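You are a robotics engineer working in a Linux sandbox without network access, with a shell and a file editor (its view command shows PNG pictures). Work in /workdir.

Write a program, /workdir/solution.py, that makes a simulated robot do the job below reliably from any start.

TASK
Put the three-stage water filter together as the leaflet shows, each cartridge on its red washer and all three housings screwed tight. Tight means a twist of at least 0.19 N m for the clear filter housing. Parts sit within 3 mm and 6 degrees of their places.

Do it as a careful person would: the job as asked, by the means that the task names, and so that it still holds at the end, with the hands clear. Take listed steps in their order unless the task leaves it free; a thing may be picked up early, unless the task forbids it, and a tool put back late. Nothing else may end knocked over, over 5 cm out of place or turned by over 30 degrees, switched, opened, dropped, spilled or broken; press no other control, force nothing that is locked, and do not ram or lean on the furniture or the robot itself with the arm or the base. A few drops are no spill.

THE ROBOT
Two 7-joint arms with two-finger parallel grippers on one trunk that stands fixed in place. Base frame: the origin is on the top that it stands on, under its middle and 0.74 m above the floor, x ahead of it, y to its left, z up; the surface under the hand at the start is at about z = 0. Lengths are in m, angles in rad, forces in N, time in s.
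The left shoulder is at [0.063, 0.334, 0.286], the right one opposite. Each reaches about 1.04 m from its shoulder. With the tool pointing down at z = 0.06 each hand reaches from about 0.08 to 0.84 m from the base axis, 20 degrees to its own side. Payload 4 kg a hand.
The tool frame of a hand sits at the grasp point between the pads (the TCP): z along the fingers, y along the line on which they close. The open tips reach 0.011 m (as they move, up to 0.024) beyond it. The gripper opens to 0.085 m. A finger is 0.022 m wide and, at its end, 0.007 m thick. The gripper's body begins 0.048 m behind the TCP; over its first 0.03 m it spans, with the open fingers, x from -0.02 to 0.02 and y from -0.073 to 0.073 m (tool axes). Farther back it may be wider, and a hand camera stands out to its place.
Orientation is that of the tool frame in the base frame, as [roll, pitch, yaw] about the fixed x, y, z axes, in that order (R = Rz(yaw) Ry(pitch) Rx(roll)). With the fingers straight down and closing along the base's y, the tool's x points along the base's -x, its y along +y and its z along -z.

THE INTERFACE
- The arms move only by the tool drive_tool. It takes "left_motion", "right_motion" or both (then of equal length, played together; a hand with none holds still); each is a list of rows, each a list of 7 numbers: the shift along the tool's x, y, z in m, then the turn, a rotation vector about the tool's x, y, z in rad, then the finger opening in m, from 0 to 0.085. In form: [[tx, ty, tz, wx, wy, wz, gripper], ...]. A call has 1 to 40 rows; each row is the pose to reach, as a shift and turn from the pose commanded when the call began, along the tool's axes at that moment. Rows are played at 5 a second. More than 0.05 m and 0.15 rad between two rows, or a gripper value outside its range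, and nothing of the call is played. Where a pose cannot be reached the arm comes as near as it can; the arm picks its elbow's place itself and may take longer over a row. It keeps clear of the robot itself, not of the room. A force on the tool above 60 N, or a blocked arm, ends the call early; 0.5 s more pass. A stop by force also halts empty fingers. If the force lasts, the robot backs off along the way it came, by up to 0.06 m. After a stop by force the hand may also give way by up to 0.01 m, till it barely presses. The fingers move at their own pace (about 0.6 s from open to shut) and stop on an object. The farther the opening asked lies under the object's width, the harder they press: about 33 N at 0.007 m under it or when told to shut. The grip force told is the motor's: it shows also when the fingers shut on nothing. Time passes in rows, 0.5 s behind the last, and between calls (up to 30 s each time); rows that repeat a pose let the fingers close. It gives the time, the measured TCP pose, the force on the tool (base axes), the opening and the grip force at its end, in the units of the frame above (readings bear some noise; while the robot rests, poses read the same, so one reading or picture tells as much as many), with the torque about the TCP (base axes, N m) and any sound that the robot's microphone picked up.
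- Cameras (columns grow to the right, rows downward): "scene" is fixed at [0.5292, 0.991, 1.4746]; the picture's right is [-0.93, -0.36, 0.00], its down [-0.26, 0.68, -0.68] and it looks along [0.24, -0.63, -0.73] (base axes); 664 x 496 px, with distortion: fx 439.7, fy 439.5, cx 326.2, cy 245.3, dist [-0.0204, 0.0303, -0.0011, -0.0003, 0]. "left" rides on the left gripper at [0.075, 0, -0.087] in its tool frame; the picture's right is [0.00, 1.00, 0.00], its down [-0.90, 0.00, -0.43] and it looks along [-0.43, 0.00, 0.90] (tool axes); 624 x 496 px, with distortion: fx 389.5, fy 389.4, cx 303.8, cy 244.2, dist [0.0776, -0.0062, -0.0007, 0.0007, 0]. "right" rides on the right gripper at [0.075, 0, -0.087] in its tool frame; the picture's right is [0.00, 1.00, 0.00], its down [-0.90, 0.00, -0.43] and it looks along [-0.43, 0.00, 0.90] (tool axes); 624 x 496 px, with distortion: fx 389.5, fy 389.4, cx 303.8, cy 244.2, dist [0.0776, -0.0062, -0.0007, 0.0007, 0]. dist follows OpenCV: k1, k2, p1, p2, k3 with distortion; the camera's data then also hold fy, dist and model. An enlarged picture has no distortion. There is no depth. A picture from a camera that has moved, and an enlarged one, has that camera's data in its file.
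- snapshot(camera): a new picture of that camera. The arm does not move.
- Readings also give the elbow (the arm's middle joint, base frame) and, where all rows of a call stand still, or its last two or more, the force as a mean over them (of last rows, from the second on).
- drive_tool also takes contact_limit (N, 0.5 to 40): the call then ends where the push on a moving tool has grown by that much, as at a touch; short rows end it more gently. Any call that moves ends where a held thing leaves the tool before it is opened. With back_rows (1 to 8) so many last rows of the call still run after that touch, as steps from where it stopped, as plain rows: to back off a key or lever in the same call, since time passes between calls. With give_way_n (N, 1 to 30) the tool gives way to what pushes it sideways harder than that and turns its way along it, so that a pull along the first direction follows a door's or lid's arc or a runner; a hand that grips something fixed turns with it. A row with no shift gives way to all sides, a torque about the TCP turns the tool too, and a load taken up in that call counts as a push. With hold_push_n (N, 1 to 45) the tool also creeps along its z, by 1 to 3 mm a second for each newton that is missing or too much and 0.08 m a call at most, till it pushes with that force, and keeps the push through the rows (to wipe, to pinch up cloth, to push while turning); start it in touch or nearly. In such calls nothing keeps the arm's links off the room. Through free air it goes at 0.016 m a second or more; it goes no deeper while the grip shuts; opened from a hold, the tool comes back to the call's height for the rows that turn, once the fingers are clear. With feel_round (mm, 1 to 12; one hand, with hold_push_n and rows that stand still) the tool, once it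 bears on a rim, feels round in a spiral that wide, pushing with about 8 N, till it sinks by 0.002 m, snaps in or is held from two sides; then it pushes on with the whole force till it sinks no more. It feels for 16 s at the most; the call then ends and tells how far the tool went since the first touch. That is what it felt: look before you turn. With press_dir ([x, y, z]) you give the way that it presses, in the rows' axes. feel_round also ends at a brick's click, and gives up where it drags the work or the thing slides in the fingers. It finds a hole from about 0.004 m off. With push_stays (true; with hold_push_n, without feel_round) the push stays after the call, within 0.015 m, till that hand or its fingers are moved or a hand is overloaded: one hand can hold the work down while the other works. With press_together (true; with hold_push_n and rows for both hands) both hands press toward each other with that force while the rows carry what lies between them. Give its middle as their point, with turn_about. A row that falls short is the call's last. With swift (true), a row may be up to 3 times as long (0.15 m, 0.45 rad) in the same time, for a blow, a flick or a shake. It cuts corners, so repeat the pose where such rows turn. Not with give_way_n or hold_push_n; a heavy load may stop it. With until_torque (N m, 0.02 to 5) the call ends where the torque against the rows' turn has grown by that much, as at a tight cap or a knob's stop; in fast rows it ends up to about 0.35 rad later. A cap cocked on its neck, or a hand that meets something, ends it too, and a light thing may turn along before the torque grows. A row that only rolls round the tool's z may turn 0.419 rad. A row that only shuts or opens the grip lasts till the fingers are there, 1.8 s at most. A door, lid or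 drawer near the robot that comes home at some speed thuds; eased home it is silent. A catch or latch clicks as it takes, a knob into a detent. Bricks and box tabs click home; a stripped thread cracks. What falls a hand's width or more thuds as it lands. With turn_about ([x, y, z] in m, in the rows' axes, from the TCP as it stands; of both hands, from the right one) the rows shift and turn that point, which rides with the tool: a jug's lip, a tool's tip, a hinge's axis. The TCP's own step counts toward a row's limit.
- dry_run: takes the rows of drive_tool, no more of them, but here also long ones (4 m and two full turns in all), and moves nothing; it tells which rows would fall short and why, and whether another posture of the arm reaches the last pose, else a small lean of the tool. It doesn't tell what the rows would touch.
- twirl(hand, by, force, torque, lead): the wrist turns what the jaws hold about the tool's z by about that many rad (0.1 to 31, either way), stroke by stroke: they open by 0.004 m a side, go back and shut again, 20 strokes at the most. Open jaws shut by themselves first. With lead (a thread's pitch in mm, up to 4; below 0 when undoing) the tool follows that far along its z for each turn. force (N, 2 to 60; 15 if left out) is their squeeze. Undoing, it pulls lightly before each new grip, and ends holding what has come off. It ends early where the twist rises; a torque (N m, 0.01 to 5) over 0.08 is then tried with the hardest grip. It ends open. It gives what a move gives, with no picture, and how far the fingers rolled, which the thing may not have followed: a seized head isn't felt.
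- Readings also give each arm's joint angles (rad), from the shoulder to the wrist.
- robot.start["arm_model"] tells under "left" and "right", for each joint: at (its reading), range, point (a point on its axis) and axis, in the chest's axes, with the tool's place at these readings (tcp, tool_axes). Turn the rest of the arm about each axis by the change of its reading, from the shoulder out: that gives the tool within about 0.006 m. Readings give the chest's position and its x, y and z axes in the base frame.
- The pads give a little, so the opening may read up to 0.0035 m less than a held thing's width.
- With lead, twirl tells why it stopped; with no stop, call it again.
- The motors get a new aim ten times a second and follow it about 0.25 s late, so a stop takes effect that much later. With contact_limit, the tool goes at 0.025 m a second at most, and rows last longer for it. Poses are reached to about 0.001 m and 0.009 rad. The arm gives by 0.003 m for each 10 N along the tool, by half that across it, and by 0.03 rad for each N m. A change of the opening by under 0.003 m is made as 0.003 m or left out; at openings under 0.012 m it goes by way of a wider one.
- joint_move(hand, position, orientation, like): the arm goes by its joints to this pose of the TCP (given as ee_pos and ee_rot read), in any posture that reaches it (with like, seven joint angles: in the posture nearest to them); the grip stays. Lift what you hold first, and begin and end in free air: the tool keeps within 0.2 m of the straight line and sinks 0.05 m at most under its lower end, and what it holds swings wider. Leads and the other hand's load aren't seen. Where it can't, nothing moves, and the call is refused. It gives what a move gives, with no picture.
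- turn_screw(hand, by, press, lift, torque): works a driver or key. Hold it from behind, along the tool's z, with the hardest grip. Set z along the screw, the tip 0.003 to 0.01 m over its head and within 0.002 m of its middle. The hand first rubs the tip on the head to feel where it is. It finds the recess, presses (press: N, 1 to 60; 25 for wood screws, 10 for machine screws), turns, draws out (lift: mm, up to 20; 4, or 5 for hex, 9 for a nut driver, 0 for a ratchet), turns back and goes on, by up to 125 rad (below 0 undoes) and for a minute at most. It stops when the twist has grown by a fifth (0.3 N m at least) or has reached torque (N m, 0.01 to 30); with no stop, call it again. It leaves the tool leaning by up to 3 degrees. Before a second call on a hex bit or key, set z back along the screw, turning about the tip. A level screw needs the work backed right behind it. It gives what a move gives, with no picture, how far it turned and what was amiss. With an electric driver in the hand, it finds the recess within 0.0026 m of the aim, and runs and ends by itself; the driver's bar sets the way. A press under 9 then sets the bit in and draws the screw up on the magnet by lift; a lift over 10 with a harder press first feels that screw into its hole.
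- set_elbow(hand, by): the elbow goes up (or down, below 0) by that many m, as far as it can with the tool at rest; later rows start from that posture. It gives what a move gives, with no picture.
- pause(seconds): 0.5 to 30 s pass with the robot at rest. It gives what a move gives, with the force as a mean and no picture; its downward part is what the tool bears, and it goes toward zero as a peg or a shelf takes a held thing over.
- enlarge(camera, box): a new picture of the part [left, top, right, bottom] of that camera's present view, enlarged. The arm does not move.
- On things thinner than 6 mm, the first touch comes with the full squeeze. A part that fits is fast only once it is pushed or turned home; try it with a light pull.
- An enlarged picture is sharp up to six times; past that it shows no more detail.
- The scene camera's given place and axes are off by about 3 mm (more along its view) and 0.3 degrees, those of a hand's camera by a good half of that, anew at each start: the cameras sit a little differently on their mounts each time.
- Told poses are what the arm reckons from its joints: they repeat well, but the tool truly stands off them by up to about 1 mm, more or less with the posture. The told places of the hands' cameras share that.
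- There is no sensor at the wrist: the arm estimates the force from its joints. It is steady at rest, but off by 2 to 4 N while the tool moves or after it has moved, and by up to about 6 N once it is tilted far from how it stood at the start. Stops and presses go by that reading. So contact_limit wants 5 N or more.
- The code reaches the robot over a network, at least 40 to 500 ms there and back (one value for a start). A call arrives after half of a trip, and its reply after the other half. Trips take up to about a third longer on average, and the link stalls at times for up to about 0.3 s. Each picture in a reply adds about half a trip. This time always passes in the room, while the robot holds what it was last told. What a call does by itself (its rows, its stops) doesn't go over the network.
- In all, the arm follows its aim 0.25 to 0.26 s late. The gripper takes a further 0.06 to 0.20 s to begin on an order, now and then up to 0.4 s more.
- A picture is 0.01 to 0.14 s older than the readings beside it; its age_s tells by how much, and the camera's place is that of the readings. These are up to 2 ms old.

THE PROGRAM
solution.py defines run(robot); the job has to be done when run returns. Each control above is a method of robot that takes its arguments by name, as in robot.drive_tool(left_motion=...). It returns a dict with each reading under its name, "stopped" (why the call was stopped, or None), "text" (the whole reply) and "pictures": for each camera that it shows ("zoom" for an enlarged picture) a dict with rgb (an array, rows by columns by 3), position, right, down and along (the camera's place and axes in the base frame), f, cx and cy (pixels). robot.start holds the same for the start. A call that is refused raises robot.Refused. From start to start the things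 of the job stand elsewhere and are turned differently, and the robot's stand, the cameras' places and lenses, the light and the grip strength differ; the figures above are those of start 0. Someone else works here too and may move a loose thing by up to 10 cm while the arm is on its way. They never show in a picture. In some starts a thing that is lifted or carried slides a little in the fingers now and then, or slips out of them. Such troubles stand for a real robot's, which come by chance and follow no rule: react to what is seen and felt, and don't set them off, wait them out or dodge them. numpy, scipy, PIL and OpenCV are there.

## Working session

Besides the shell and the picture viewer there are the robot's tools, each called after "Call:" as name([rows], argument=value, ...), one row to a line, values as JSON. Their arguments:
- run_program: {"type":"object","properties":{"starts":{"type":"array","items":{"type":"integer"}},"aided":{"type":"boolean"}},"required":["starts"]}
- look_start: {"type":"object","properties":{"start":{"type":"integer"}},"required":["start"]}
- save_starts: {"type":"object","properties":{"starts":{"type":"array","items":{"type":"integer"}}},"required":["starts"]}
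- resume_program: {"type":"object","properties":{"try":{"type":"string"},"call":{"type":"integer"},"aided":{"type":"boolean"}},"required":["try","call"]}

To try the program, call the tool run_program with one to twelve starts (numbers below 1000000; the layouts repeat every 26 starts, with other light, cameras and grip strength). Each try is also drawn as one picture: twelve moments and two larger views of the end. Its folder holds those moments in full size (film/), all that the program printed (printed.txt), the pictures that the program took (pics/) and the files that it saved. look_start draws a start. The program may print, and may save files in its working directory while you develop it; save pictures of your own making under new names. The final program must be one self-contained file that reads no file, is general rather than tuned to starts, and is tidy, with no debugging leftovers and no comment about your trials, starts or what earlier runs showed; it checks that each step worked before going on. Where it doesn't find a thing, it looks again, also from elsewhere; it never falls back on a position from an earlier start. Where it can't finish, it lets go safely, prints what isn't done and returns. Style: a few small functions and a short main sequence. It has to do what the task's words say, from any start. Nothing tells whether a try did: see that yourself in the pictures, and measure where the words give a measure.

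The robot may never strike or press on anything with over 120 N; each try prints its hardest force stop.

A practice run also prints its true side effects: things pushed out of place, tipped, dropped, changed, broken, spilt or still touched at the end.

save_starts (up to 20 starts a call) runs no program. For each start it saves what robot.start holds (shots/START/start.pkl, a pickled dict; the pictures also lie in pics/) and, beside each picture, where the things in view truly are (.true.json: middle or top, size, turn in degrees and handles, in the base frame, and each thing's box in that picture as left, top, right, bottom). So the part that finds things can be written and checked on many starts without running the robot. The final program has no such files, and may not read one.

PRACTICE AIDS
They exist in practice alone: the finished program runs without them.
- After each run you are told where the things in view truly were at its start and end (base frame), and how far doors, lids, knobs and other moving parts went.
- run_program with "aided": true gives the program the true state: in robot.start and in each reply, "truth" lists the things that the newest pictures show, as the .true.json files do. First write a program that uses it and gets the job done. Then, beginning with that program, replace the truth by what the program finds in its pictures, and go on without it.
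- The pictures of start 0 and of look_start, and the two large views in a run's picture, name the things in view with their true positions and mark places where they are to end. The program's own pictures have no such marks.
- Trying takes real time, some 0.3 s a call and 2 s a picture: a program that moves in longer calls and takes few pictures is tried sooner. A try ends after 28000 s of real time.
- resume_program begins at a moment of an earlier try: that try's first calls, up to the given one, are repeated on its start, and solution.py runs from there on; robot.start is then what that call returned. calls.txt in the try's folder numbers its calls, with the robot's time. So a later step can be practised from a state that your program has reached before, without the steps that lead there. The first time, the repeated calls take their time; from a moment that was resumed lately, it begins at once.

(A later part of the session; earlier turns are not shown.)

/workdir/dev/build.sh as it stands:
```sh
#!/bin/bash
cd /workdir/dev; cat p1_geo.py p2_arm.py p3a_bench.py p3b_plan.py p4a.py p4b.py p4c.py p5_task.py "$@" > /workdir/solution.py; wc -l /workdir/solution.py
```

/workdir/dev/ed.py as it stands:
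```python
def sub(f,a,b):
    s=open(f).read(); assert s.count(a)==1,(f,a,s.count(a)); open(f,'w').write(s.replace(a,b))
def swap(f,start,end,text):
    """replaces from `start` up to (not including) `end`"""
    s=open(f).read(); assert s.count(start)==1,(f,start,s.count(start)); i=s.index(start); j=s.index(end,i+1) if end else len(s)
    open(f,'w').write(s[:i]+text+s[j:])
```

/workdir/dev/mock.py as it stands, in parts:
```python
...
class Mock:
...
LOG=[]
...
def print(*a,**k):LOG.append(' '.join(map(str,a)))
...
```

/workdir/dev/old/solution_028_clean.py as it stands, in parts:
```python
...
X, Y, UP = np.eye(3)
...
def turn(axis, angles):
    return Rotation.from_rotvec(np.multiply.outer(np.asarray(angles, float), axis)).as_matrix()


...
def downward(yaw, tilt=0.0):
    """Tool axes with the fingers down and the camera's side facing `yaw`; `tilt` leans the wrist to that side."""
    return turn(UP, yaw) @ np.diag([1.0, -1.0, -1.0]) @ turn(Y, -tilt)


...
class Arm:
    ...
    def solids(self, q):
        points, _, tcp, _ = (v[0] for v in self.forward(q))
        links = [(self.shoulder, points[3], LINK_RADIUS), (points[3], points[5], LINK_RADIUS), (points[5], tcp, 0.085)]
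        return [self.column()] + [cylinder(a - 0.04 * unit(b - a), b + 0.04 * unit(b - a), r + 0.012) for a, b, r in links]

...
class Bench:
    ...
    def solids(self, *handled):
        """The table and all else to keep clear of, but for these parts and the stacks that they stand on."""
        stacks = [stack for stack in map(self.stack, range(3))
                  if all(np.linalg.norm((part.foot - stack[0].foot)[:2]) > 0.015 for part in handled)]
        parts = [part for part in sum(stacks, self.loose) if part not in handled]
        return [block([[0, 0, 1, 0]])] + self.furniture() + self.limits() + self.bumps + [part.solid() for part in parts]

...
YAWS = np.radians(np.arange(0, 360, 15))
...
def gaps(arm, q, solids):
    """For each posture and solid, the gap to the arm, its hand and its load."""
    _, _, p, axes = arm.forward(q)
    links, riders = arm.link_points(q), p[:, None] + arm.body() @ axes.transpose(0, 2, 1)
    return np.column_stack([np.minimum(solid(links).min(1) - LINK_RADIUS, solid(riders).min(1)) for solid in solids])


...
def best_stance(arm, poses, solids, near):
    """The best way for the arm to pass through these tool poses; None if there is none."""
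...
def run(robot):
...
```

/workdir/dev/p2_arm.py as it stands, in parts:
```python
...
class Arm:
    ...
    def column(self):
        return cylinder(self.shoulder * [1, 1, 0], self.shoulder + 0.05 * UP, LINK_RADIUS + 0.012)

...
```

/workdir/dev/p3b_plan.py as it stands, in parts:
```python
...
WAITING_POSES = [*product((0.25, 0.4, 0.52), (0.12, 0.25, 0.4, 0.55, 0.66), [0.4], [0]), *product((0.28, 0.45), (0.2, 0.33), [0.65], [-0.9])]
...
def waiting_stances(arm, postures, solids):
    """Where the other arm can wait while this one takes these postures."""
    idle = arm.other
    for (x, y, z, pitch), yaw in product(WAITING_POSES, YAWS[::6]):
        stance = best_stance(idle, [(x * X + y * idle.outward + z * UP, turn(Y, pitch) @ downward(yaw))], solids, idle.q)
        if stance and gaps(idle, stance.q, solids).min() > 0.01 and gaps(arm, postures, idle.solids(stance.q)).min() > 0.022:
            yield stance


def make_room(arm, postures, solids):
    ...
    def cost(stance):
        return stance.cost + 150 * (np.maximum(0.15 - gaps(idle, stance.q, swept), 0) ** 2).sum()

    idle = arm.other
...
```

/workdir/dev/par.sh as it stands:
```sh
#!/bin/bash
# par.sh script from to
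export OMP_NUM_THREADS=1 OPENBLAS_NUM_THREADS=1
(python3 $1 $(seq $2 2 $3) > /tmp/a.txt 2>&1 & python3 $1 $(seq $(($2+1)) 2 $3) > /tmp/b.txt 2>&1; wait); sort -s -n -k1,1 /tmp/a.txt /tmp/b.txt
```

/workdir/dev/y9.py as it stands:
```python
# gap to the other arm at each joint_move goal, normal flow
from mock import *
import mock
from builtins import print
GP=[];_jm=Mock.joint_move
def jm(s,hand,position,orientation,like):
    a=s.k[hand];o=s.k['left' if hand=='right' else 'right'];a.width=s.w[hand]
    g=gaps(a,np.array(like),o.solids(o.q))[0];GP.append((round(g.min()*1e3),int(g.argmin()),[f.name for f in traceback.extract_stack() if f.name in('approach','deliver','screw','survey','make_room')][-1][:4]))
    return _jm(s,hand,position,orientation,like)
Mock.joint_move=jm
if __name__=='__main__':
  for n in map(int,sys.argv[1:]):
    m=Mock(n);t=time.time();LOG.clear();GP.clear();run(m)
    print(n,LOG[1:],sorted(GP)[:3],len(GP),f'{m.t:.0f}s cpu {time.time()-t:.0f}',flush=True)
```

```bash
cd /workdir/dev; grep -n "def make_room" -A22 old/solution_028_clean.py; grep -n "WAITING" old/solution_028_clean.py; cat > z10.py <<'E'
from mock import *
import mock
from builtins import print
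G=mock.__dict__;_r=G['make_room']
np.set_printoptions(linewidth=200,suppress=True)
def r(arm,postures,solids):
    _r(arm,postures,solids);idle=arm.other
    g=gaps(arm,postures,idle.solids(idle.q))
    if g.min()<.03:
        print(n,arm.side,[f.name for f in traceback.extract_stack()][-2],(g*1e3).round(),np.round(postures,2),idle.p.round(2))
        for (x, y, z, pitch), yaw in product(WAITING_POSES, YAWS[::12]):
            stance = best_stance(idle, [(x * X + y * idle.outward + z * UP, turn(Y, pitch) @ downward(yaw))], solids, idle.q)
            if stance:print('  ',x,y,z,round(gaps(idle, stance.q, solids).min()*1e3),(gaps(arm, postures, idle.solids(stance.q)).min(0)*1e3).round())
        sys.exit()
G['make_room']=r
for n in map(int,sys.argv[1:]):
    m=Mock(n);run(m);print(LOG)
E
python3 z10.py 10
```

```text
422:def make_room(arm, postures, solids):
423-    """Takes the other arm up and out of the space that this one is about to sweep."""
424-    idle, options = arm.other, []
425-    swept = [solid for a, b in zip([arm.q] + postures, postures) for q in np.linspace(a, b, 3) for solid in arm.solids(q)]
426-    if gaps(idle, idle.q, swept).min() > 0.08:
427-        return
428-    for x, y, yaw in product((0.25, 0.4, 0.52), (0.12, 0.25, 0.4, 0.55, 0.66), YAWS[::6]):
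429-        stance = best_stance(idle, [(x * X + y * idle.outward + 0.4 * UP, downward(yaw))], solids, idle.q)
430-        if stance and gaps(idle, stance.q, solids).min() > 0.01:
431-            options.append((stance.cost + 150 * (np.maximum(0.15 - gaps(idle, stance.q, swept), 0) ** 2).sum(), stance.q))
432-    for _, q in sorted(options, key=lambda option: option[0])[:6]:
433-        if route(idle, q, solids + [idle.column()] + arm.solids(arm.q)):
434-            return travel(idle, q, solids)
435-
436-
437-def best_stance(arm, poses, solids, near):
438-    """The best way for the arm to pass through these tool poses; None if there is none."""
439-    q = np.array([arm.postures(p, axes) for p, axes in poses])
440-    slack = np.minimum(arm.slack(q).min(0), np.abs(q[..., 5]).min(0) + 0.1)
441-    steady = (np.abs(np.diff(q[..., :6], axis=0)) < 0.9).all((0, 2)) & (np.abs(np.diff(q[..., 6], axis=0)) < 2).all(0)
442-    usable = np.flatnonzero((slack > 0.06) & steady)
443-    if not len(usable):
444-        return None
10 left approach [[355. 354. 398. 299.]
 [ 32.  30. 224. 159.]] [[ 1.45  0.31  0.8   1.98 -0.09  1.27  0.45]
 [ 1.27  0.59  0.    1.4  -0.24  0.86 -2.45]] [ 0.45 -0.33  0.65]
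   0.25 0.12 0.4 168 [ 32.  30.  67. -86.]
   0.25 0.12 0.4 168 [ 32.  30.  67. -86.]
   0.25 0.25 0.4 113 [ 32.  31. 109. -81.]
   0.25 0.25 0.4 152 [ 32.  30. 110. -81.]
   0.25 0.4 0.4 104 [ 32.  30. 172.  50.]
   0.25 0.4 0.4 132 [ 32.  35. 145.  47.]
   0.25 0.55 0.4 178 [ 32.  32. 188. 189.]
   0.25 0.55 0.4 178 [ 32.  32. 188. 189.]
   0.25 0.66 0.4 120 [ 32.  31. 197. 295.]
   0.25 0.66 0.4 120 [ 32.  31. 197. 295.]
   0.4 0.12 0.4 170 [32. 39. 92. 47.]
   0.4 0.12 0.4 170 [32. 39. 92. 47.]
   0.4 0.25 0.4 171 [ 32.  35. 124.  57.]
   0.4 0.25 0.4 170 [ 32.  32. 136.  43.]
   0.4 0.4 0.4 171 [ 32.  33. 165. 113.]
   0.4 0.4 0.4 185 [ 32.  38. 124. 120.]
   0.4 0.55 0.4 178 [ 32.  33. 181. 224.]
   0.4 0.55 0.4 178 [ 32.  33. 181. 224.]
   0.4 0.66 0.4 117 [ 32.  32. 203. 321.]
   0.4 0.66 0.4 117 [ 32.  32. 203. 321.]
   0.52 0.12 0.4 111 [ 32.   5.  64. 138.]
   0.52 0.12 0.4 111 [ 32.   5.  64. 138.]
   0.52 0.25 0.4 111 [ 32.  35. 109. 172.]
   0.52 0.25 0.4 116 [ 32.  39. 160. 163.]
   0.52 0.4 0.4 111 [ 32.  39. 140. 206.]
   0.52 0.4 0.4 106 [ 32.  11.  60. 214.]
   0.52 0.55 0.4 122 [ 32.  38. 171. 293.]
   0.52 0.55 0.4 122 [ 32.  38. 171. 293.]
   0.52 0.66 0.4 114 [ 32.  37. 224. 377.]
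   0.52 0.66 0.4 114 [ 32.  37. 224. 377.]
   0.28 0.2 0.65 66 [ 32.  31. 235.   7.]
   0.28 0.2 0.65 66 [ 32.  31. 235.   7.]
   0.45 0.2 0.65 151 [ 32.  30. 195. 114.]
   0.45 0.2 0.65 151 [ 32.  30. 195. 114.]
   0.45 0.33 0.65 84 [ 32.  30. 224. 159.]
   0.45 0.33 0.65 125 [ 32.  39. 135. 154.]
```

```bash
cd /workdir/dev; sed -i 's/g.min()<.03/g.min()<.0/' z10.py; python3 z10.py 10 | head -24
```

```text
10 left screw [[ 22.  10. -52. -89.]] [[ 1.06  0.83 -0.68  1.04 -2.65 -1.42 -0.85]] [ 0.19 -0.25  0.25]
   0.25 0.12 0.4 172 [ 22.  22.  54. -92.]
   0.25 0.12 0.4 172 [ 22.  22.  54. -92.]
   0.25 0.25 0.4 113 [ 22.  18.  65. -87.]
   0.25 0.25 0.4 152 [ 22.  18.  68. -84.]
   0.25 0.4 0.4 104 [ 22.  21. 101.  19.]
   0.25 0.4 0.4 132 [22. 22. 82. 15.]
   0.25 0.55 0.4 176 [ 22.  22. 124. 164.]
   0.25 0.55 0.4 176 [ 22.  22. 124. 164.]
   0.25 0.66 0.4 120 [ 22.  22. 125. 272.]
   0.25 0.66 0.4 120 [ 22.  22. 125. 272.]
   0.4 0.12 0.4 172 [ 22. -10.  57.  52.]
   0.4 0.12 0.4 172 [ 22. -10.  57.  52.]
   0.4 0.25 0.4 172 [22. 20. 72. 63.]
   0.4 0.25 0.4 174 [22. 22. 83. 50.]
   0.4 0.4 0.4 172 [ 22.  21.  97. 114.]
   0.4 0.4 0.4 185 [ 22.  -6.  67. 124.]
   0.4 0.55 0.4 176 [ 22.  20. 109. 224.]
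   0.4 0.55 0.4 176 [ 22.  20. 109. 224.]
   0.4 0.66 0.4 117 [ 22.  21. 124. 318.]
   0.4 0.66 0.4 117 [ 22.  21. 124. 318.]
   0.52 0.12 0.4 115 [ 22. -77.  15. 171.]
   0.52 0.12 0.4 115 [ 22. -77.  15. 171.]
   0.52 0.25 0.4 115 [ 22. -34.  47. 184.]
```

```bash
cd /workdir/dev; python3 - <<'E'
from ed import *
f='p3b_plan.py'
sub(f,'''    idle = arm.other
    for (x, y, z, pitch), yaw''','''    idle = arm.other
    need = min(0.022, gaps(arm, postures, [idle.column()]).min() - 0.003)
    for (x, y, z, pitch), yaw''')
sub(f,'idle.solids(stance.q)).min() > 0.022','idle.solids(stance.q)).min() > need')
sub(f,'''        return stance.cost + 150 * (np.maximum(0.15 - gaps(idle, stance.q, swept), 0) ** 2).sum()
''','''        return stance.p[2], stance.cost + 150 * (np.maximum(0.15 - gaps(idle, stance.q, swept), 0) ** 2).sum()
''')
sub(f,'"""Takes the other arm up and out of the space that this one is about to sweep."""','"""Takes the other arm out of the space that this one is about to sweep, no higher than it has to go."""')
E
./build.sh; time ./par.sh y9.py 0 25 | cut -c1-220
```

```text
1113 /workdir/solution.py
0 ['The filter is assembled.'] [(41, 0, 'appr'), (84, 0, 'appr'), (96, 3, 'surv')] 58 500s cpu 11
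1 ['The filter is assembled.'] [(36, 3, 'deli'), (47, 1, 'appr'), (50, 1, 'scre')] 74 537s cpu 17
2 ['The filter is assembled.'] [(31, 1, 'appr'), (36, 1, 'appr'), (37, 0, 'deli')] 87 561s cpu 24
3 ['The filter is assembled.'] [(38, 1, 'scre'), (50, 3, 'appr'), (52, 0, 'deli')] 70 538s cpu 19
4 ['The filter is assembled.'] [(33, 1, 'appr'), (39, 1, 'appr'), (39, 1, 'scre')] 74 551s cpu 27
5 ['The filter is assembled.'] [(40, 3, 'appr'), (45, 0, 'appr'), (45, 0, 'scre')] 86 562s cpu 25
6 ['The filter is assembled.'] [(24, 1, 'appr'), (32, 1, 'scre'), (42, 1, 'appr')] 73 545s cpu 18
7 ['The filter is assembled.'] [(17, 1, 'scre'), (36, 0, 'deli'), (42, 1, 'scre')] 74 555s cpu 23
8 ['The filter is assembled.'] [(24, 1, 'appr'), (40, 1, 'scre'), (42, 1, 'appr')] 70 531s cpu 19
9 ['The filter is assembled.'] [(40, 0, 'appr'), (49, 1, 'scre'), (51, 1, 'deli')] 75 538s cpu 20
10 ['The filter is assembled.'] [(21, 1, 'scre'), (36, 0, 'deli'), (42, 1, 'make')] 78 561s cpu 21
11 ['The filter is assembled.'] [(31, 0, 'deli'), (40, 1, 'scre'), (42, 0, 'deli')] 72 544s cpu 19
12 ['The filter is assembled.'] [(61, 3, 'deli'), (63, 3, 'deli'), (73, 3, 'deli')] 50 468s cpu 11
13 ['The filter is assembled.'] [(24, 1, 'appr'), (37, 1, 'scre'), (41, 1, 'appr')] 73 545s cpu 18
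14 ['The filter is assembled.'] [(41, 1, 'appr'), (56, 1, 'scre'), (60, 0, 'deli')] 75 544s cpu 17
15 ['The filter is assembled.'] [(23, 1, 'scre'), (25, 1, 'make'), (34, 0, 'deli')] 81 562s cpu 23
16 ['The filter is assembled.'] [(32, 1, 'scre'), (40, 3, 'appr'), (44, 0, 'deli')] 74 554s cpu 20
17 ['The filter is assembled.'] [(24, 3, 'appr'), (26, 3, 'deli'), (29, 0, 'appr')] 70 525s cpu 20
18 ['The filter is assembled.'] [(22, 1, 'scre'), (54, 1, 'scre'), (55, 0, 'deli')] 70 544s cpu 20
19 ['The filter is assembled.'] [(29, 0, 'scre'), (38, 0, 'deli'), (39, 1, 'scre')] 72 548s cpu 18
20 ['The filter is assembled.'] [(39, 1, 'scre'), (47, 3, 'appr'), (49, 0, 'deli')] 73 546s cpu 19
21 ['The filter is assembled.'] [(61, 1, 'scre'), (69, 0, 'deli'), (69, 0, 'scre')] 70 535s cpu 18
22 ['The filter is assembled.'] [(25, 3, 'deli'), (29, 1, 'appr'), (32, 0, 'appr')] 69 523s cpu 20
23 ['The filter is assembled.'] [(24, 1, 'appr'), (27, 1, 'scre'), (41, 1, 'appr')] 71 538s cpu 16
24 ['The filter is assembled.'] [(24, 1, 'appr'), (28, 1, 'scre'), (42, 1, 'appr')] 68 556s cpu 16
25 ['The filter is assembled.'] [(25, 1, 'scre'), (30, 1, 'deli'), (52, 1, 'deli')] 69 560s cpu 18
real	4m15.803s
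user	8m11.462s
sys	0m3.887s
```

```bash
cd /workdir/dev; ./build.sh; mkdir -p old/v31; cp p*.py old/v31/; cp /workdir/solution.py old/solution_v31.py; grep -n -i "open(\|pickle\|truth\|debug\|trial\|import " /workdir/solution.py; python3 -m pyflakes /workdir/solution.py 2>&1 | head
```

```text
1113 /workdir/solution.py
2:from collections import Counter, namedtuple
3:from contextlib import suppress
4:from copy import copy
5:from dataclasses import dataclass, field, replace
6:from itertools import chain, product
8:import cv2
9:import numpy as np
10:from scipy.spatial.transform import Rotation
python3.13: No module named pyflakes
```

Call:
run_program(starts=[106,107,108,109,110,111,112,113,114,115,116,117])

```text
start 106: the program ran to its end; ended at 964 s after 489 calls; force stops 0; side effects: none; picture: runs/030_start106/film.png
truly, at the start (base frame, m): water filter base middle [0.241, -0.188, 0.106], turned 71.0 degrees; red sealing washer middle [0.167, 0.187, 0.016], turned -93.0 degrees; red sealing washer middle [0.164, 0.117, 0.016], turned -93.0 degrees; red sealing washer middle [0.161, 0.047, 0.016], turned -93.0 degrees; white sediment cartridge middle [0.257, 0.113, 0.054], turned -93.0 degrees; orange resin cartridge middle [0.26, 0.183, 0.054], turned -93.0 degrees; clear filter housing middle [0.201, -0.453, 0.065], turned -100.0 degrees; clear filter housing middle [0.279, -0.53, 0.065], turned -100.0 degrees; clear filter housing middle [0.179, -0.575, 0.065], turned -100.0 degrees; water filter leaflet middle [0.483, -0.156, 0.133], turned -96.0 degrees; housing tray middle [0.234, -0.522, 0.007], turned -100.0 degrees; rack crank middle [0.3, 0.39, 0.492], turned to 0.0 degrees (shut 0.0, open 1080.0)
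truly, at the end (base frame, m): water filter base middle [0.241, -0.188, 0.106], turned 71.0 degrees; red sealing washer middle [0.234, -0.212, 0.055], turned 176.0 degrees; red sealing washer middle [0.207, -0.292, 0.055], turned 118.0 degrees; white sediment cartridge middle [0.206, -0.292, 0.107], turned 43.0 degrees; black carbon cartridge middle [0.234, -0.212, 0.107], turned 148.0 degrees; clear filter housing middle [0.233, -0.211, 0.101], turned -40.0 degrees; clear filter housing middle [0.206, -0.292, 0.101], turned -10.0 degrees; water filter leaflet middle [0.483, -0.156, 0.133], turned -96.0 degrees; housing tray middle [0.234, -0.522, 0.007], turned -100.0 degrees
truly, parts that move: rack crank turns from 0 (shut) to 1080 (open) degrees: 0 at the start, 0 to 0 on the way, 0 at the end
Trying again: the housing does not go into its place.
The filter is assembled.

start 107: the program ran to its end; ended at 701 s after 397 calls; force stops 0; side effects: none; picture: runs/030_start107/film.png
truly, at the start (base frame, m): water filter base middle [0.213, -0.192, 0.106], turned -91.0 degrees; red sealing washer middle [0.175, 0.176, 0.016], turned -90.0 degrees; red sealing washer middle [0.175, 0.106, 0.016], turned -90.0 degrees; red sealing washer middle [0.175, 0.036, 0.016], turned -90.0 degrees; white sediment cartridge middle [0.268, 0.106, 0.054], turned -90.0 degrees; black carbon cartridge middle [0.268, 0.036, 0.054], turned -90.0 degrees; orange resin cartridge middle [0.268, 0.176, 0.054], turned -90.0 degrees; clear filter housing middle [0.256, -0.507, 0.065], turned -87.0 degrees; clear filter housing middle [0.169, -0.574, 0.065], turned -87.0 degrees; water filter leaflet middle [0.472, -0.229, 0.133], turned -96.0 degrees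; housing tray middle [0.211, -0.509, 0.007], turned -87.0 degrees; cartridge tray middle [0.223, 0.106, 0.01], turned -90.0 degrees
truly, at the end (base frame, m): water filter base middle [0.213, -0.191, 0.106], turned -90.0 degrees; red sealing washer middle [0.213, -0.251, 0.055], turned 73.0 degrees; red sealing washer middle [0.213, -0.166, 0.055], turned -179.0 degrees; white sediment cartridge middle [0.215, -0.081, 0.107], turned -25.0 degrees; black carbon cartridge middle [0.214, -0.166, 0.107], turned -60.0 degrees; orange resin cartridge middle [0.213, -0.251, 0.107], turned 31.0 degrees; clear filter housing middle [0.213, -0.251, 0.101], turned 34.0 degrees; clear filter housing middle [0.214, -0.166, 0.101], turned 3.0 degrees; clear filter housing middle [0.214, -0.081, 0.101], turned 33.0 degrees; cartridge tray middle [0.223, 0.106, 0.01], turned -90.0 degrees; water filter leaflet middle [0.472, -0.229, 0.133], turned -96.0 degrees
The filter is assembled.

start 108: the program ran to its end; ended at 743 s after 404 calls; force stops 0; side effects: none; picture: runs/030_start108/film.png
truly, at the start (base frame, m): water filter base middle [0.209, -0.193, 0.106], turned -85.0 degrees; red sealing washer middle [0.133, 0.188, 0.016], turned -89.0 degrees; red sealing washer middle [0.134, 0.118, 0.016], turned -89.0 degrees; red sealing washer middle [0.136, 0.048, 0.016], turned -89.0 degrees; white sediment cartridge middle [0.227, 0.12, 0.054], turned -89.0 degrees; black carbon cartridge middle [0.229, 0.05, 0.054], turned -89.0 degrees; orange resin cartridge middle [0.226, 0.19, 0.054], turned -89.0 degrees; clear filter housing middle [0.196, -0.422, 0.065], turned -92.0 degrees; clear filter housing middle [0.283, -0.487, 0.065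], turned -92.0 degrees; clear filter housing middle [0.191, -0.546, 0.065], turned -92.0 degrees; water filter leaflet middle [0.509, -0.15, 0.133], turned -89.0 degrees; housing tray middle [0.238, -0.486, 0.007], turned -92.0 degrees
truly, at the end (base frame, m): water filter base middle [0.211, -0.192, 0.106], turned -85.0 degrees; red sealing washer middle [0.216, -0.252, 0.055], turned -15.0 degrees; red sealing washer middle [0.209, -0.167, 0.055], turned -40.0 degrees; red sealing washer middle [0.202, -0.083, 0.055], turned -44.0 degrees; white sediment cartridge middle [0.202, -0.083, 0.107], turned -89.0 degrees; black carbon cartridge middle [0.209, -0.167, 0.107], turned 1.0 degrees; orange resin cartridge middle [0.216, -0.252, 0.107], turned 34.0 degrees; clear filter housing middle [0.215, -0.252, 0.101], turned 2.0 degrees; clear filter housing middle [0.209, -0.167, 0.101], turned -2.0 degrees; clear filter housing middle [0.202, -0.082, 0.101], turned 30.0 degrees; cartridge tray middle [0.182, 0.119, 0.01], turned -89.0 degrees; water filter leaflet middle [0.509, -0.15, 0.133], turned -89.0 degrees; housing tray middle [0.239, -0.486, 0.007], turned -92.0 degrees
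The filter is assembled.

start 109: the program ran to its end; ended at 917 s after 471 calls; force stops 0; side effects: none; picture: runs/030_start109/film.png
truly, at the start (base frame, m): water filter base middle [0.231, 0.22, 0.106], turned 76.0 degrees; red sealing washer middle [0.154, 0.589, 0.016], turned -90.0 degrees; red sealing washer middle [0.154, 0.519, 0.016], turned -90.0 degrees; red sealing washer middle [0.154, 0.449, 0.016], turned -90.0 degrees; white sediment cartridge middle [0.247, 0.519, 0.054], turned -90.0 degrees; black carbon cartridge middle [0.247, 0.449, 0.054], turned -90.0 degrees; orange resin cartridge middle [0.247, 0.589, 0.054], turned -90.0 degrees; clear filter housing middle [0.135, -0.033, 0.065], turned -90.0 degrees; clear filter housing middle [0.225, -0.095, 0.065], turned -90.0 degrees; clear filter housing middle [0.135, -0.157, 0.065], turned -90.0 degrees; rack crank middle [0.3, 0.79, 0.492], turned to 0.0 degrees (shut 0.0, open 1080.0); water filter leaflet middle [0.506, 0.25, 0.133], turned -98.0 degrees; cartridge tray middle [0.202, 0.519, 0.01], turned -90.0 degrees; housing tray middle [0.18, -0.095, 0.007], turned -90.0 degrees
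truly, at the end (base frame, m): water filter base middle [0.23, 0.22, 0.106], turned 76.0 degrees; red sealing washer middle [0.246, 0.278, 0.055], turned 71.0 degrees; red sealing washer middle [0.225, 0.195, 0.055], turned 129.0 degrees; red sealing washer middle [0.204, 0.113, 0.055], turned 143.0 degrees; white sediment cartridge middle [0.204, 0.113, 0.107], turned -176.0 degrees; black carbon cartridge middle [0.225, 0.196, 0.107], turned -177.0 degrees; orange resin cartridge middle [0.246, 0.279, 0.107], turned -135.0 degrees; clear filter housing middle [0.245, 0.278, 0.101], turned 5.0 degrees; clear filter housing middle [0.224, 0.196, 0.101], turned 59.0 degrees; clear filter housing middle [0.204, 0.113, 0.101], turned 45.0 degrees; housing tray middle [0.18, -0.095, 0.007], turned -90.0 degrees; water filter leaflet middle [0.506, 0.25, 0.133], turned -98.0 degrees; cartridge tray middle [0.202, 0.519, 0.01], turned -90.0 degrees
truly, parts that move: rack crank turns from 0 (shut) to 1080 (open) degrees: 0 at the start, 0 to 0 on the way, 0 at the end
Trying again: the right hand was stopped (stopped in row 5 (right hand): the held thing left the tool; the commanded pose is now the measured one).
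The filter is assembled.

start 110: the program ran to its end; ended at 850 s after 398 calls; force stops 0; side effects: none; picture: runs/030_start110/film.png
truly, at the start (base frame, m): water filter base middle [0.199, -0.177, 0.106], turned -86.0 degrees; red sealing washer middle [0.132, 0.115, 0.016], turned -90.0 degrees; red sealing washer middle [0.132, 0.045, 0.016], turned -90.0 degrees; white sediment cartridge middle [0.225, 0.115, 0.054], turned -90.0 degrees; black carbon cartridge middle [0.225, 0.045, 0.054], turned -90.0 degrees; orange resin cartridge middle [0.225, 0.185, 0.054], turned -90.0 degrees; clear filter housing middle [0.199, -0.465, 0.065], turned -89.0 degrees; clear filter housing middle [0.289, -0.526, 0.065], turned -89.0 degrees; clear filter housing middle [0.2, -0.589, 0.065], turned -89.0 degrees; water filter leaflet middle [0.485, -0.138, 0.133], turned -100.0 degrees; housing tray middle [0.244, -0.526, 0.007], turned -89.0 degrees; rack crank middle [0.3, 0.39, 0.492], turned to 0.0 degrees (shut 0.0, open 1080.0)
truly, at the end (base frame, m): water filter base middle [0.199, -0.176, 0.106], turned -86.0 degrees; red sealing washer middle [0.197, -0.151, 0.055], turned 164.0 degrees; red sealing washer middle [0.192, -0.066, 0.055], turned -159.0 degrees; white sediment cartridge middle [0.191, -0.066, 0.107], turned -89.0 degrees; black carbon cartridge middle [0.197, -0.151, 0.107], turned 15.0 degrees; orange resin cartridge middle [0.204, -0.236, 0.107], turned 38.0 degrees; clear filter housing middle [0.203, -0.236, 0.101], turned 34.0 degrees; clear filter housing middle [0.197, -0.151, 0.101], turned 1.0 degrees; clear filter housing middle [0.191, -0.066, 0.101], turned 29.0 degrees; rack crank middle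 [0.3, 0.39, 0.492], turned to 0.0 degrees (shut 0.0, open 1080.0); cartridge tray middle [0.18, 0.115, 0.01], turned -90.0 degrees; water filter leaflet middle [0.485, -0.138, 0.133], turned -100.0 degrees
truly, parts that move: rack crank turns from 0 (shut) to 1080 (open) degrees: 0 at the start, 0 to 0 on the way, 0 at the end
The filter is assembled.

start 111: the program ran to its end; ended at 739 s after 411 calls; force stops 2, the hardest at 80 N; side effects: none; picture: runs/030_start111/film.png
truly, at the start (base frame, m): water filter base middle [0.202, 0.197, 0.106], turned -87.0 degrees; red sealing washer middle [0.191, 0.573, 0.016], turned -96.0 degrees; red sealing washer middle [0.184, 0.504, 0.016], turned -96.0 degrees; white sediment cartridge middle [0.276, 0.494, 0.054], turned -96.0 degrees; black carbon cartridge middle [0.269, 0.425, 0.054], turned -96.0 degrees; orange resin cartridge middle [0.283, 0.564, 0.054], turned -96.0 degrees; clear filter housing middle [0.17, -0.053, 0.065], turned -97.0 degrees; clear filter housing middle [0.252, -0.125, 0.065], turned -97.0 degrees; clear filter housing middle [0.155, -0.176, 0.065], turned -97.0 degrees; rack crank middle [0.3, 0.79, 0.492], turned to 0.0 degrees (shut 0.0, open 1080.0); water filter leaflet middle [0.524, 0.213, 0.133], turned -94.0 degrees; cartridge tray middle [0.231, 0.499, 0.01], turned -96.0 degrees; housing tray middle [0.207, -0.12, 0.007], turned -97.0 degrees
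truly, at the end (base frame, m): water filter base middle [0.202, 0.198, 0.106], turned -87.0 degrees; red sealing washer middle [0.205, 0.138, 0.055], turned 127.0 degrees; red sealing washer middle [0.201, 0.223, 0.055], turned 144.0 degrees; red sealing washer middle [0.197, 0.308, 0.055], turned 157.0 degrees; white sediment cartridge middle [0.197, 0.307, 0.107], turned -155.0 degrees; black carbon cartridge middle [0.201, 0.223, 0.107], turned -156.0 degrees; orange resin cartridge middle [0.206, 0.138, 0.107], turned 130.0 degrees; clear filter housing middle [0.205, 0.138, 0.101], turned -172.0 degrees; clear filter housing middle [0.2, 0.223, 0.101], turned 126.0 degrees; clear filter housing middle [0.196, 0.307, 0.101], turned 144.0 degrees; cartridge tray middle [0.231, 0.499, 0.01], turned -96.0 degrees; water filter leaflet middle [0.524, 0.213, 0.133], turned -94.0 degrees
truly, parts that move: rack crank turns from 0 (shut) to 1080 (open) degrees: 0 at the start, 0 to 0 on the way, 0 at the end
Looking again: the left arm does not get on (stopped (left hand): the arm was blocked (hand on something outside); the commanded pose is now the measured one).
Looking again: the left arm does not get on (stopped (left hand): the force on the tool passed its limit at 80 N (the readings are from after the stop); the commanded pose is now the measured one).
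Looking again: the left arm does not get on (stopped (left hand): the force on the tool passed its limit at 74 N (the readings are from after the stop); the commanded pose is now the measured one).
The filter is assembled.

start 112: the program ran to its end; ended at 1047 s after 549 calls; force stops 0; side effects: none; picture: runs/030_start112/film.png
truly, at the start (base frame, m): water filter base middle [0.224, -0.199, 0.106], turned -97.0 degrees; red sealing washer middle [0.132, 0.185, 0.016], turned -90.0 degrees; red sealing washer middle [0.132, 0.115, 0.016], turned -90.0 degrees; red sealing washer middle [0.132, 0.045, 0.016], turned -90.0 degrees; white sediment cartridge middle [0.225, 0.115, 0.054], turned -90.0 degrees; black carbon cartridge middle [0.225, 0.045, 0.054], turned -90.0 degrees; orange resin cartridge middle [0.225, 0.185, 0.054], turned -90.0 degrees; clear filter housing middle [0.191, -0.453, 0.065], turned -102.0 degrees; clear filter housing middle [0.266, -0.532, 0.065], turned -102.0 degrees; clear filter housing middle [0.165, -0.574, 0.065], turned -102.0 degrees; water filter leaflet middle [0.491, -0.18, 0.133], turned -97.0 degrees; housing tray middle [0.222, -0.523, 0.007], turned -102.0 degrees
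truly, at the end (base frame, m): water filter base middle [0.222, -0.198, 0.106], turned -97.0 degrees; red sealing washer middle [0.226, -0.173, 0.055], turned 142.0 degrees; white sediment cartridge middle [0.235, -0.088, 0.107], turned -105.0 degrees; black carbon cartridge middle [0.226, -0.173, 0.107], turned -74.0 degrees; orange resin cartridge middle [0.215, -0.256, 0.107], turned 39.0 degrees; clear filter housing middle [0.215, -0.257, 0.101], turned 9.0 degrees; clear filter housing middle [0.226, -0.173, 0.101], turned -42.0 degrees; clear filter housing middle [0.236, -0.088, 0.101], turned 53.0 degrees; water filter leaflet middle [0.491, -0.18, 0.133], turned -97.0 degrees; cartridge tray middle [0.18, 0.115, 0.01], turned -90.0 degrees
Trying again: the right hand was stopped (stopped in row 4 (right hand): the held thing left the tool; the commanded pose is now the measured one).
Trying again: the right hand was stopped (stopped in row 4 (right hand): the held thing left the tool; the commanded pose is now the measured one).
Trying again: the right hand was stopped (stopped in row 5 (right hand): the held thing left the tool; the commanded pose is now the measured one).
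The filter is assembled.

start 113: the program ran to its end; ended at 703 s after 404 calls; force stops 0; side effects: none; picture: runs/030_start113/film.png
truly, at the start (base frame, m): water filter base middle [0.241, -0.194, 0.106], turned -105.0 degrees; water filter leaflet middle [0.512, -0.307, 0.133], turned -94.0 degrees; housing tray middle [0.198, -0.511, 0.007], turned -93.0 degrees
truly, at the end (base frame, m): water filter base middle [0.241, -0.193, 0.106], turned -105.0 degrees; red sealing washer middle [0.225, -0.25, 0.055], turned 118.0 degrees; red sealing washer middle [0.247, -0.169, 0.055], turned 145.0 degrees; red sealing washer middle [0.27, -0.086, 0.055], turned -121.0 degrees; white sediment cartridge middle [0.27, -0.086, 0.107], turned -164.0 degrees; black carbon cartridge middle [0.247, -0.169, 0.107], turned -130.0 degrees; orange resin cartridge middle [0.225, -0.25, 0.107], turned 30.0 degrees; clear filter housing middle [0.225, -0.251, 0.101], turned 9.0 degrees; clear filter housing middle [0.247, -0.169, 0.101], turned -17.0 degrees; clear filter housing middle [0.269, -0.087, 0.101], turned 28.0 degrees; cartridge tray middle [0.224, 0.118, 0.01], turned -90.0 degrees; water filter leaflet middle [0.512, -0.307, 0.133], turned -94.0 degrees
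The filter is assembled.

start 114: the program ran to its end; ended at 693 s after 404 calls; force stops 0; side effects: none; picture: runs/030_start114/film.png
truly, at the start (base frame, m): water filter base middle [0.19, -0.19, 0.106], turned -90.0 degrees; red sealing washer middle [0.153, 0.102, 0.016], turned -91.0 degrees; red sealing washer middle [0.151, 0.032, 0.016], turned -91.0 degrees; white sediment cartridge middle [0.246, 0.1, 0.054], turned -91.0 degrees; black carbon cartridge middle [0.244, 0.03, 0.054], turned -91.0 degrees; orange resin cartridge middle [0.247, 0.17, 0.054], turned -91.0 degrees; clear filter housing middle [0.203, -0.452, 0.065], turned -109.0 degrees; clear filter housing middle [0.268, -0.54, 0.065], turned -109.0 degrees; clear filter housing middle [0.163, -0.57, 0.065], turned -109.0 degrees; water filter leaflet middle [0.518, -0.193, 0.133], turned -82.0 degrees; housing tray middle [0.226, -0.525, 0.007], turned -109.0 degrees
truly, at the end (base frame, m): water filter base middle [0.191, -0.19, 0.106], turned -90.0 degrees; red sealing washer middle [0.191, -0.249, 0.055], turned 72.0 degrees; red sealing washer middle [0.191, -0.165, 0.055], turned -167.0 degrees; red sealing washer middle [0.191, -0.08, 0.055], turned -167.0 degrees; white sediment cartridge middle [0.191, -0.081, 0.107], turned -91.0 degrees; black carbon cartridge middle [0.191, -0.165, 0.107], turned -166.0 degrees; orange resin cartridge middle [0.191, -0.249, 0.107], turned 43.0 degrees; clear filter housing middle [0.19, -0.25, 0.101], turned -50.0 degrees; clear filter housing middle [0.191, -0.165, 0.101], turned -19.0 degrees; clear filter housing middle [0.191, -0.08, 0.101], turned 10.0 degrees; cartridge tray middle [0.201,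 0.101, 0.01], turned -91.0 degrees; water filter leaflet middle [0.518, -0.193, 0.133], turned -82.0 degrees
truly, parts that move: rack crank turns from 0 (shut) to 1080 (open) degrees: 0 at the start, 0 to 0 on the way, 0 at the end
The filter is assembled.

start 115: the program ran to its end; ended at 676 s after 402 calls; force stops 0; side effects: none; picture: runs/030_start115/film.png
truly, at the start (base frame, m): water filter base middle [0.208, -0.195, 0.106], turned -83.0 degrees; red sealing washer middle [0.174, 0.174, 0.016], turned -91.0 degrees; red sealing washer middle [0.172, 0.034, 0.016], turned -91.0 degrees; white sediment cartridge middle [0.266, 0.103, 0.054], turned -91.0 degrees; black carbon cartridge middle [0.265, 0.033, 0.054], turned -91.0 degrees; orange resin cartridge middle [0.267, 0.173, 0.054], turned -91.0 degrees; clear filter housing middle [0.135, -0.433, 0.065], turned -90.0 degrees; clear filter housing middle [0.225, -0.495, 0.065], turned -90.0 degrees; clear filter housing middle [0.135, -0.557, 0.065], turned -90.0 degrees; water filter leaflet middle [0.459, -0.259, 0.133], turned -106.0 degrees; housing tray middle [0.18, -0.495, 0.007], turned -90.0 degrees
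truly, at the end (base frame, m): water filter base middle [0.209, -0.194, 0.106], turned -84.0 degrees; red sealing washer middle [0.215, -0.254, 0.055], turned 147.0 degrees; red sealing washer middle [0.206, -0.17, 0.055], turned 133.0 degrees; red sealing washer middle [0.197, -0.086, 0.055], turned -90.0 degrees; white sediment cartridge middle [0.196, -0.085, 0.107], turned -91.0 degrees; black carbon cartridge middle [0.205, -0.169, 0.107], turned -150.0 degrees; orange resin cartridge middle [0.216, -0.253, 0.107], turned -121.0 degrees; clear filter housing middle [0.215, -0.254, 0.101], turned 30.0 degrees; clear filter housing middle [0.206, -0.169, 0.101], turned 0.0 degrees; clear filter housing middle [0.197, -0.085, 0.101], turned 44.0 degrees; cartridge tray middle [0.221, 0.103, 0.01], turned -91.0 degrees; water filter leaflet middle [0.459, -0.259, 0.133], turned -106.0 degrees; housing tray middle [0.18, -0.495, 0.007], turned -90.0 degrees
truly, parts that move: rack crank turns from 0 (shut) to 1080 (open) degrees: 0 at the start, 0 to 0 on the way, 0 at the end
The filter is assembled.

start 116: the program ran to its end; ended at 817 s after 478 calls; force stops 0; side effects: none; picture: runs/030_start116/film.png
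truly, at the start (base frame, m): water filter base middle [0.372, -0.018, 0.106], turned 90.0 degrees; red sealing washer middle [0.468, -0.385, 0.016], turned 90.0 degrees; red sealing washer middle [0.468, -0.315, 0.016], turned 90.0 degrees; red sealing washer middle [0.468, -0.245, 0.016], turned 90.0 degrees; white sediment cartridge middle [0.375, -0.315, 0.054], turned 90.0 degrees; black carbon cartridge middle [0.375, -0.245, 0.054], turned 90.0 degrees; orange resin cartridge middle [0.375, -0.385, 0.054], turned 90.0 degrees; clear filter housing middle [0.465, 0.233, 0.065], turned 90.0 degrees; clear filter housing middle [0.375, 0.295, 0.065], turned 90.0 degrees; clear filter housing middle [0.465, 0.357, 0.065], turned 90.0 degrees; rack crank middle [0.3, -0.59, 0.492], turned to 0.0 degrees (shut 0.0, open 1080.0); cartridge tray middle [0.42, -0.315, 0.01], turned 90.0 degrees; water filter leaflet middle [0.177, 0.019, 0.133], turned 93.0 degrees; housing tray middle [0.42, 0.295, 0.007], turned 90.0 degrees
truly, at the end (base frame, m): water filter base middle [0.361, -0.017, 0.106], turned 88.0 degrees; red sealing washer middle [0.36, -0.042, 0.055], turned 133.0 degrees; red sealing washer middle [0.356, -0.126, 0.055], turned 104.0 degrees; white sediment cartridge middle [0.356, -0.127, 0.107], turned 175.0 degrees; black carbon cartridge middle [0.359, -0.041, 0.107], turned 91.0 degrees; orange resin cartridge middle [0.363, 0.043, 0.107], turned 48.0 degrees; clear filter housing middle [0.363, 0.043, 0.101], turned 43.0 degrees; clear filter housing middle [0.357, -0.127, 0.101], turned -134.0 degrees; clear filter housing middle [0.36, -0.042, 0.101], turned 120.0 degrees; rack crank middle [0.3, -0.59, 0.492], turned to 0.0 degrees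 (shut 0.0, open 1080.0); water filter leaflet middle [0.177, 0.019, 0.133], turned 93.0 degrees; cartridge tray middle [0.42, -0.315, 0.01], turned 90.0 degrees
truly, parts that move: rack crank turns from 0 (shut) to 1080 (open) degrees: 0 at the start, 0 to 0 on the way, 0 at the end
Trying again: the housing does not go into its place.
Trying again: the housing does not go into its place.
The filter is assembled.

start 117: the program ran to its end; ended at 709 s after 403 calls; force stops 0; side effects: none; picture: runs/030_start117/film.png
truly, at the start (base frame, m): water filter base middle [0.204, -0.182, 0.106], turned -86.0 degrees; red sealing washer middle [0.132, 0.185, 0.016], turned -90.0 degrees; red sealing washer middle [0.132, 0.115, 0.016], turned -90.0 degrees; red sealing washer middle [0.132, 0.045, 0.016], turned -90.0 degrees; white sediment cartridge middle [0.225, 0.115, 0.054], turned -90.0 degrees; black carbon cartridge middle [0.225, 0.045, 0.054], turned -90.0 degrees; orange resin cartridge middle [0.225, 0.185, 0.054], turned -90.0 degrees; clear filter housing middle [0.159, -0.447, 0.065], turned -86.0 degrees; clear filter housing middle [0.253, -0.503, 0.065], turned -86.0 degrees; clear filter housing middle [0.167, -0.571, 0.065], turned -86.0 degrees; water filter leaflet middle [0.514, -0.088, 0.133], turned -81.0 degrees; housing tray middle [0.208, -0.506, 0.007], turned -86.0 degrees; rack crank middle [0.3, 0.39, 0.492], turned to 0.0 degrees (shut 0.0, open 1080.0)
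truly, at the end (base frame, m): water filter base middle [0.203, -0.183, 0.106], turned -86.0 degrees; red sealing washer middle [0.207, -0.242, 0.055], turned 90.0 degrees; red sealing washer middle [0.201, -0.157, 0.055], turned 164.0 degrees; red sealing washer middle [0.197, -0.073, 0.055], turned -165.0 degrees; white sediment cartridge middle [0.196, -0.073, 0.107], turned -90.0 degrees; black carbon cartridge middle [0.202, -0.157, 0.107], turned 15.0 degrees; orange resin cartridge middle [0.207, -0.243, 0.107], turned 31.0 degrees; clear filter housing middle [0.207, -0.242, 0.101], turned 34.0 degrees; clear filter housing middle [0.202, -0.158, 0.101], turned 4.0 degrees; clear filter housing middle [0.196, -0.073, 0.101], turned 49.0 degrees; rack crank middle [0.3, 0.39, 0.492], turned to 0.0 degrees (shut 0.0, open 1080.0); cartridge tray middle [0.18, 0.115, 0.01], turned -90.0 degrees; water filter leaflet middle [0.514, -0.088, 0.133], turned -81.0 degrees
truly, parts that move: rack crank turns from 0 (shut) to 1080 (open) degrees: 0 at the start, 0 to 0 on the way, 0 at the end
The filter is assembled.
```

```bash
cd /workdir; ls runs/030_start111 runs/030_start111/film; head -c 5000 runs/030_start111/calls.txt | cut -c1-260
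```

```text
runs/030_start111:
calls.txt
film
film.png
pics
printed.txt
solution.py

runs/030_start111/film:
00_0s.png
01_23s.png
02_49s.png
03_116s.png
04_149s.png
05_190s.png
06_237s.png
07_293s.png
08_364s.png
09_503s.png
10_621s.png
11_739s.png
1 1.1 s drive_tool
2 2.0 s drive_tool
3 2.9 s drive_tool
4 5.3 s joint_move
5 5.5 s snapshot
6 11.0 s joint_move
7 11.2 s snapshot
8 16.9 s joint_move
9 17.1 s snapshot
10 22.6 s joint_move
11 22.9 s snapshot
12 23.9 s drive_tool
13 25.7 s joint_move
14 27.7 s joint_move
15 28.7 s drive_tool
16 30.4 s joint_move
17 31.6 s drive_tool
18 33.0 s joint_move
19 33.9 s drive_tool
20 35.9 s joint_move
21 37.7 s joint_move
22 38.0 s snapshot
23 43.5 s joint_move
24 43.7 s snapshot
25 49.3 s joint_move
26 49.5 s snapshot
27 54.7 s joint_move
28 54.9 s snapshot
29 63.2 s drive_tool
30 65.7 s joint_move
31 66.0 s snapshot
32 71.5 s joint_move
33 71.9 s snapshot
34 77.5 s joint_move
35 77.7 s snapshot
36 83.2 s joint_move
37 83.4 s snapshot
38 84.5 s drive_tool
39 115.8 s drive_tool
40 118.0 s joint_move
41 120.5 s joint_move
42 120.7 s snapshot
43 122.6 s drive_tool
44 122.8 s snapshot
45 124.0 s drive_tool
46 125.9 s drive_tool
47 127.2 s drive_tool
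48 129.0 s drive_tool
49 131.6 s joint_move
50 134.1 s joint_move
51 135.4 s drive_tool
52 135.6 s snapshot
53 137.1 s drive_tool
54 138.1 s drive_tool
55 140.6 s drive_tool
56 141.9 s drive_tool
57 143.3 s drive_tool
58 143.5 s snapshot
59 146.1 s drive_tool
60 149.1 s joint_move
61 151.7 s joint_move
62 153.4 s joint_move
63 153.7 s snapshot
64 155.6 s drive_tool
65 155.8 s snapshot
66 156.9 s drive_tool
67 159.1 s drive_tool
68 160.2 s drive_tool
69 162.0 s drive_tool
70 164.2 s joint_move
71 167.4 s joint_move
72 170.5 s joint_move
73 171.7 s drive_tool
74 171.9 s snapshot
75 173.4 s drive_tool
76 174.3 s drive_tool
77 176.8 s drive_tool
78 178.0 s drive_tool
79 179.3 s drive_tool
80 179.6 s snapshot
81 182.5 s drive_tool
82 185.6 s joint_move
83 188.3 s joint_move
84 190.0 s joint_move
85 190.3 s snapshot
86 192.0 s drive_tool
87 192.2 s snapshot
88 193.3 s drive_tool
89 195.2 s drive_tool
90 196.3 s drive_tool
91 197.9 s drive_tool
92 200.2 s joint_move
93 203.3 s joint_move
94 206.4 s joint_move
95 207.7 s drive_tool
96 207.9 s snapshot
97 209.4 s drive_tool
98 210.3 s drive_tool
99 213.0 s drive_tool
100 214.1 s drive_tool
101 215.4 s drive_tool
102 215.7 s snapshot
103 218.1 s drive_tool
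104 221.4 s joint_move
105 221.6 s snapshot
106 223.1 s drive_tool
107 223.3 s snapshot
108 224.5 s drive_tool
109 227.4 s drive_tool
110 228.7 s drive_tool
111 230.2 s drive_tool
112 232.0 s joint_move
113 234.6 s joint_move
114 235.8 s drive_tool
115 236.0 s snapshot
116 237.3 s drive_tool
117 238.2 s drive_tool
118 239.9 s drive_tool
119 240.1 s snapshot
120 245.3 s drive_tool
121 246.4 s drive_tool
122 248.0 s drive_tool
123 248.2 s snapshot
124 251.1 s drive_tool
125 256.3 s joint_move
126 261.4 s joint_move
127 261.6 s snapshot
128 263.1 s drive_tool
129 263.4 s snapshot
130 264.5 s drive_tool
131 267.4 s drive_tool
132 268.8 s drive_tool
133 270.6 s drive_tool
134 273.6 s joint_move
135 275.4 s joint_move
136 276.5 s drive_tool
137 276.7 s snapshot
138 277.8 s drive_tool
139 278.7 s drive_tool
140 281.2 s drive_tool
141 282.3 s drive_tool
142 283.6 s drive_tool
143 283.8 s snapshot
144 286.1 s drive_tool
145 288.7 s joint_move
146 291.3 s joint_move
147 291.5 s snapshot
148 293.2 s drive_tool
149 293.4 s snapshot
150 294.6 s drive_tool
151 297.5 s drive_tool
152 298.9 s drive_tool
153 300.5 s drive_tool
154 303.2 s joint_move
155 305.6 s joint_move
156 308.2 s joint_move
157 309.3 s drive_tool
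158 309.5 s snapshot
159 310.8 s drive_tool
160 311.8 s drive_tool
161 314.1 s drive_tool
162 315.3 s drive_tool
163 316.6 s drive_tool
164 316.9 s snapshot
165 322.0 s joint_move
166 324.7 s joint_move
167 325.8 s drive_tool
168 328.1 s joint_move
169 330.4 s joint_move
170 330.6 s snapshot
171 332.1 s drive_tool
172 332.4 s snapshot
173 333.6 s drive_tool
174 336.3 s drive_tool
175 337.4 s drive_tool
176 338.9 s drive_tool
177 341.3 s joint_move
178 344.2 s joint_move
179 346.2 s joint_move
180 347.4 s drive_tool
181 347.6 s snapshot
182 348.7 s drive_tool
183 349.6 s drive_tool
184 356.8 s drive_tool
185 357.1 s snapshot
186 358.4 s drive_tool
187 359.9 s drive_tool
188 360.1 s snapshot
189 361.4 s drive_tool
190 363.9 s joint_move
191 364.1 s snapshot
192 365.2 s drive_tool
193 368.1 s drive_tool
194 369.4 s drive_tool
195 371.3 s drive_tool
196 372.5 s drive_tool
197 374.3 s drive_tool
198 375.6 s drive_tool
199 377.5 s drive_tool
200 378.8 s drive_tool
201 380.6 s drive_tool
202 381.8 s drive_tool
203 383.7 s drive_tool
204 384.9 s drive_tool
205 386.8 s drive_tool
206 388.2 s drive_tool
207 390.0 s drive_tool
208 391.3 s drive_tool
209 393.2 s drive_tool
210 394.4 s drive_tool
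211 396.2 s drive_tool
212 397.5 s drive_tool
213 399.3 s drive_tool
214 400.5 s drive_tool
215 402.3 s drive_tool
216 403.6 s drive_tool
217 405.5 s drive_tool
218 406.6 s drive_tool
219 408.4 s drive_tool
220 409.6 s drive_tool
221 411.6 s drive_tool
222 412.9 s drive_tool
223 414.7 s drive_tool
224 415.8 s drive_tool
225 417.8 s drive_tool
226 418.9 s drive_tool
227 420.7 s drive_tool
228 421.8 s driv
```

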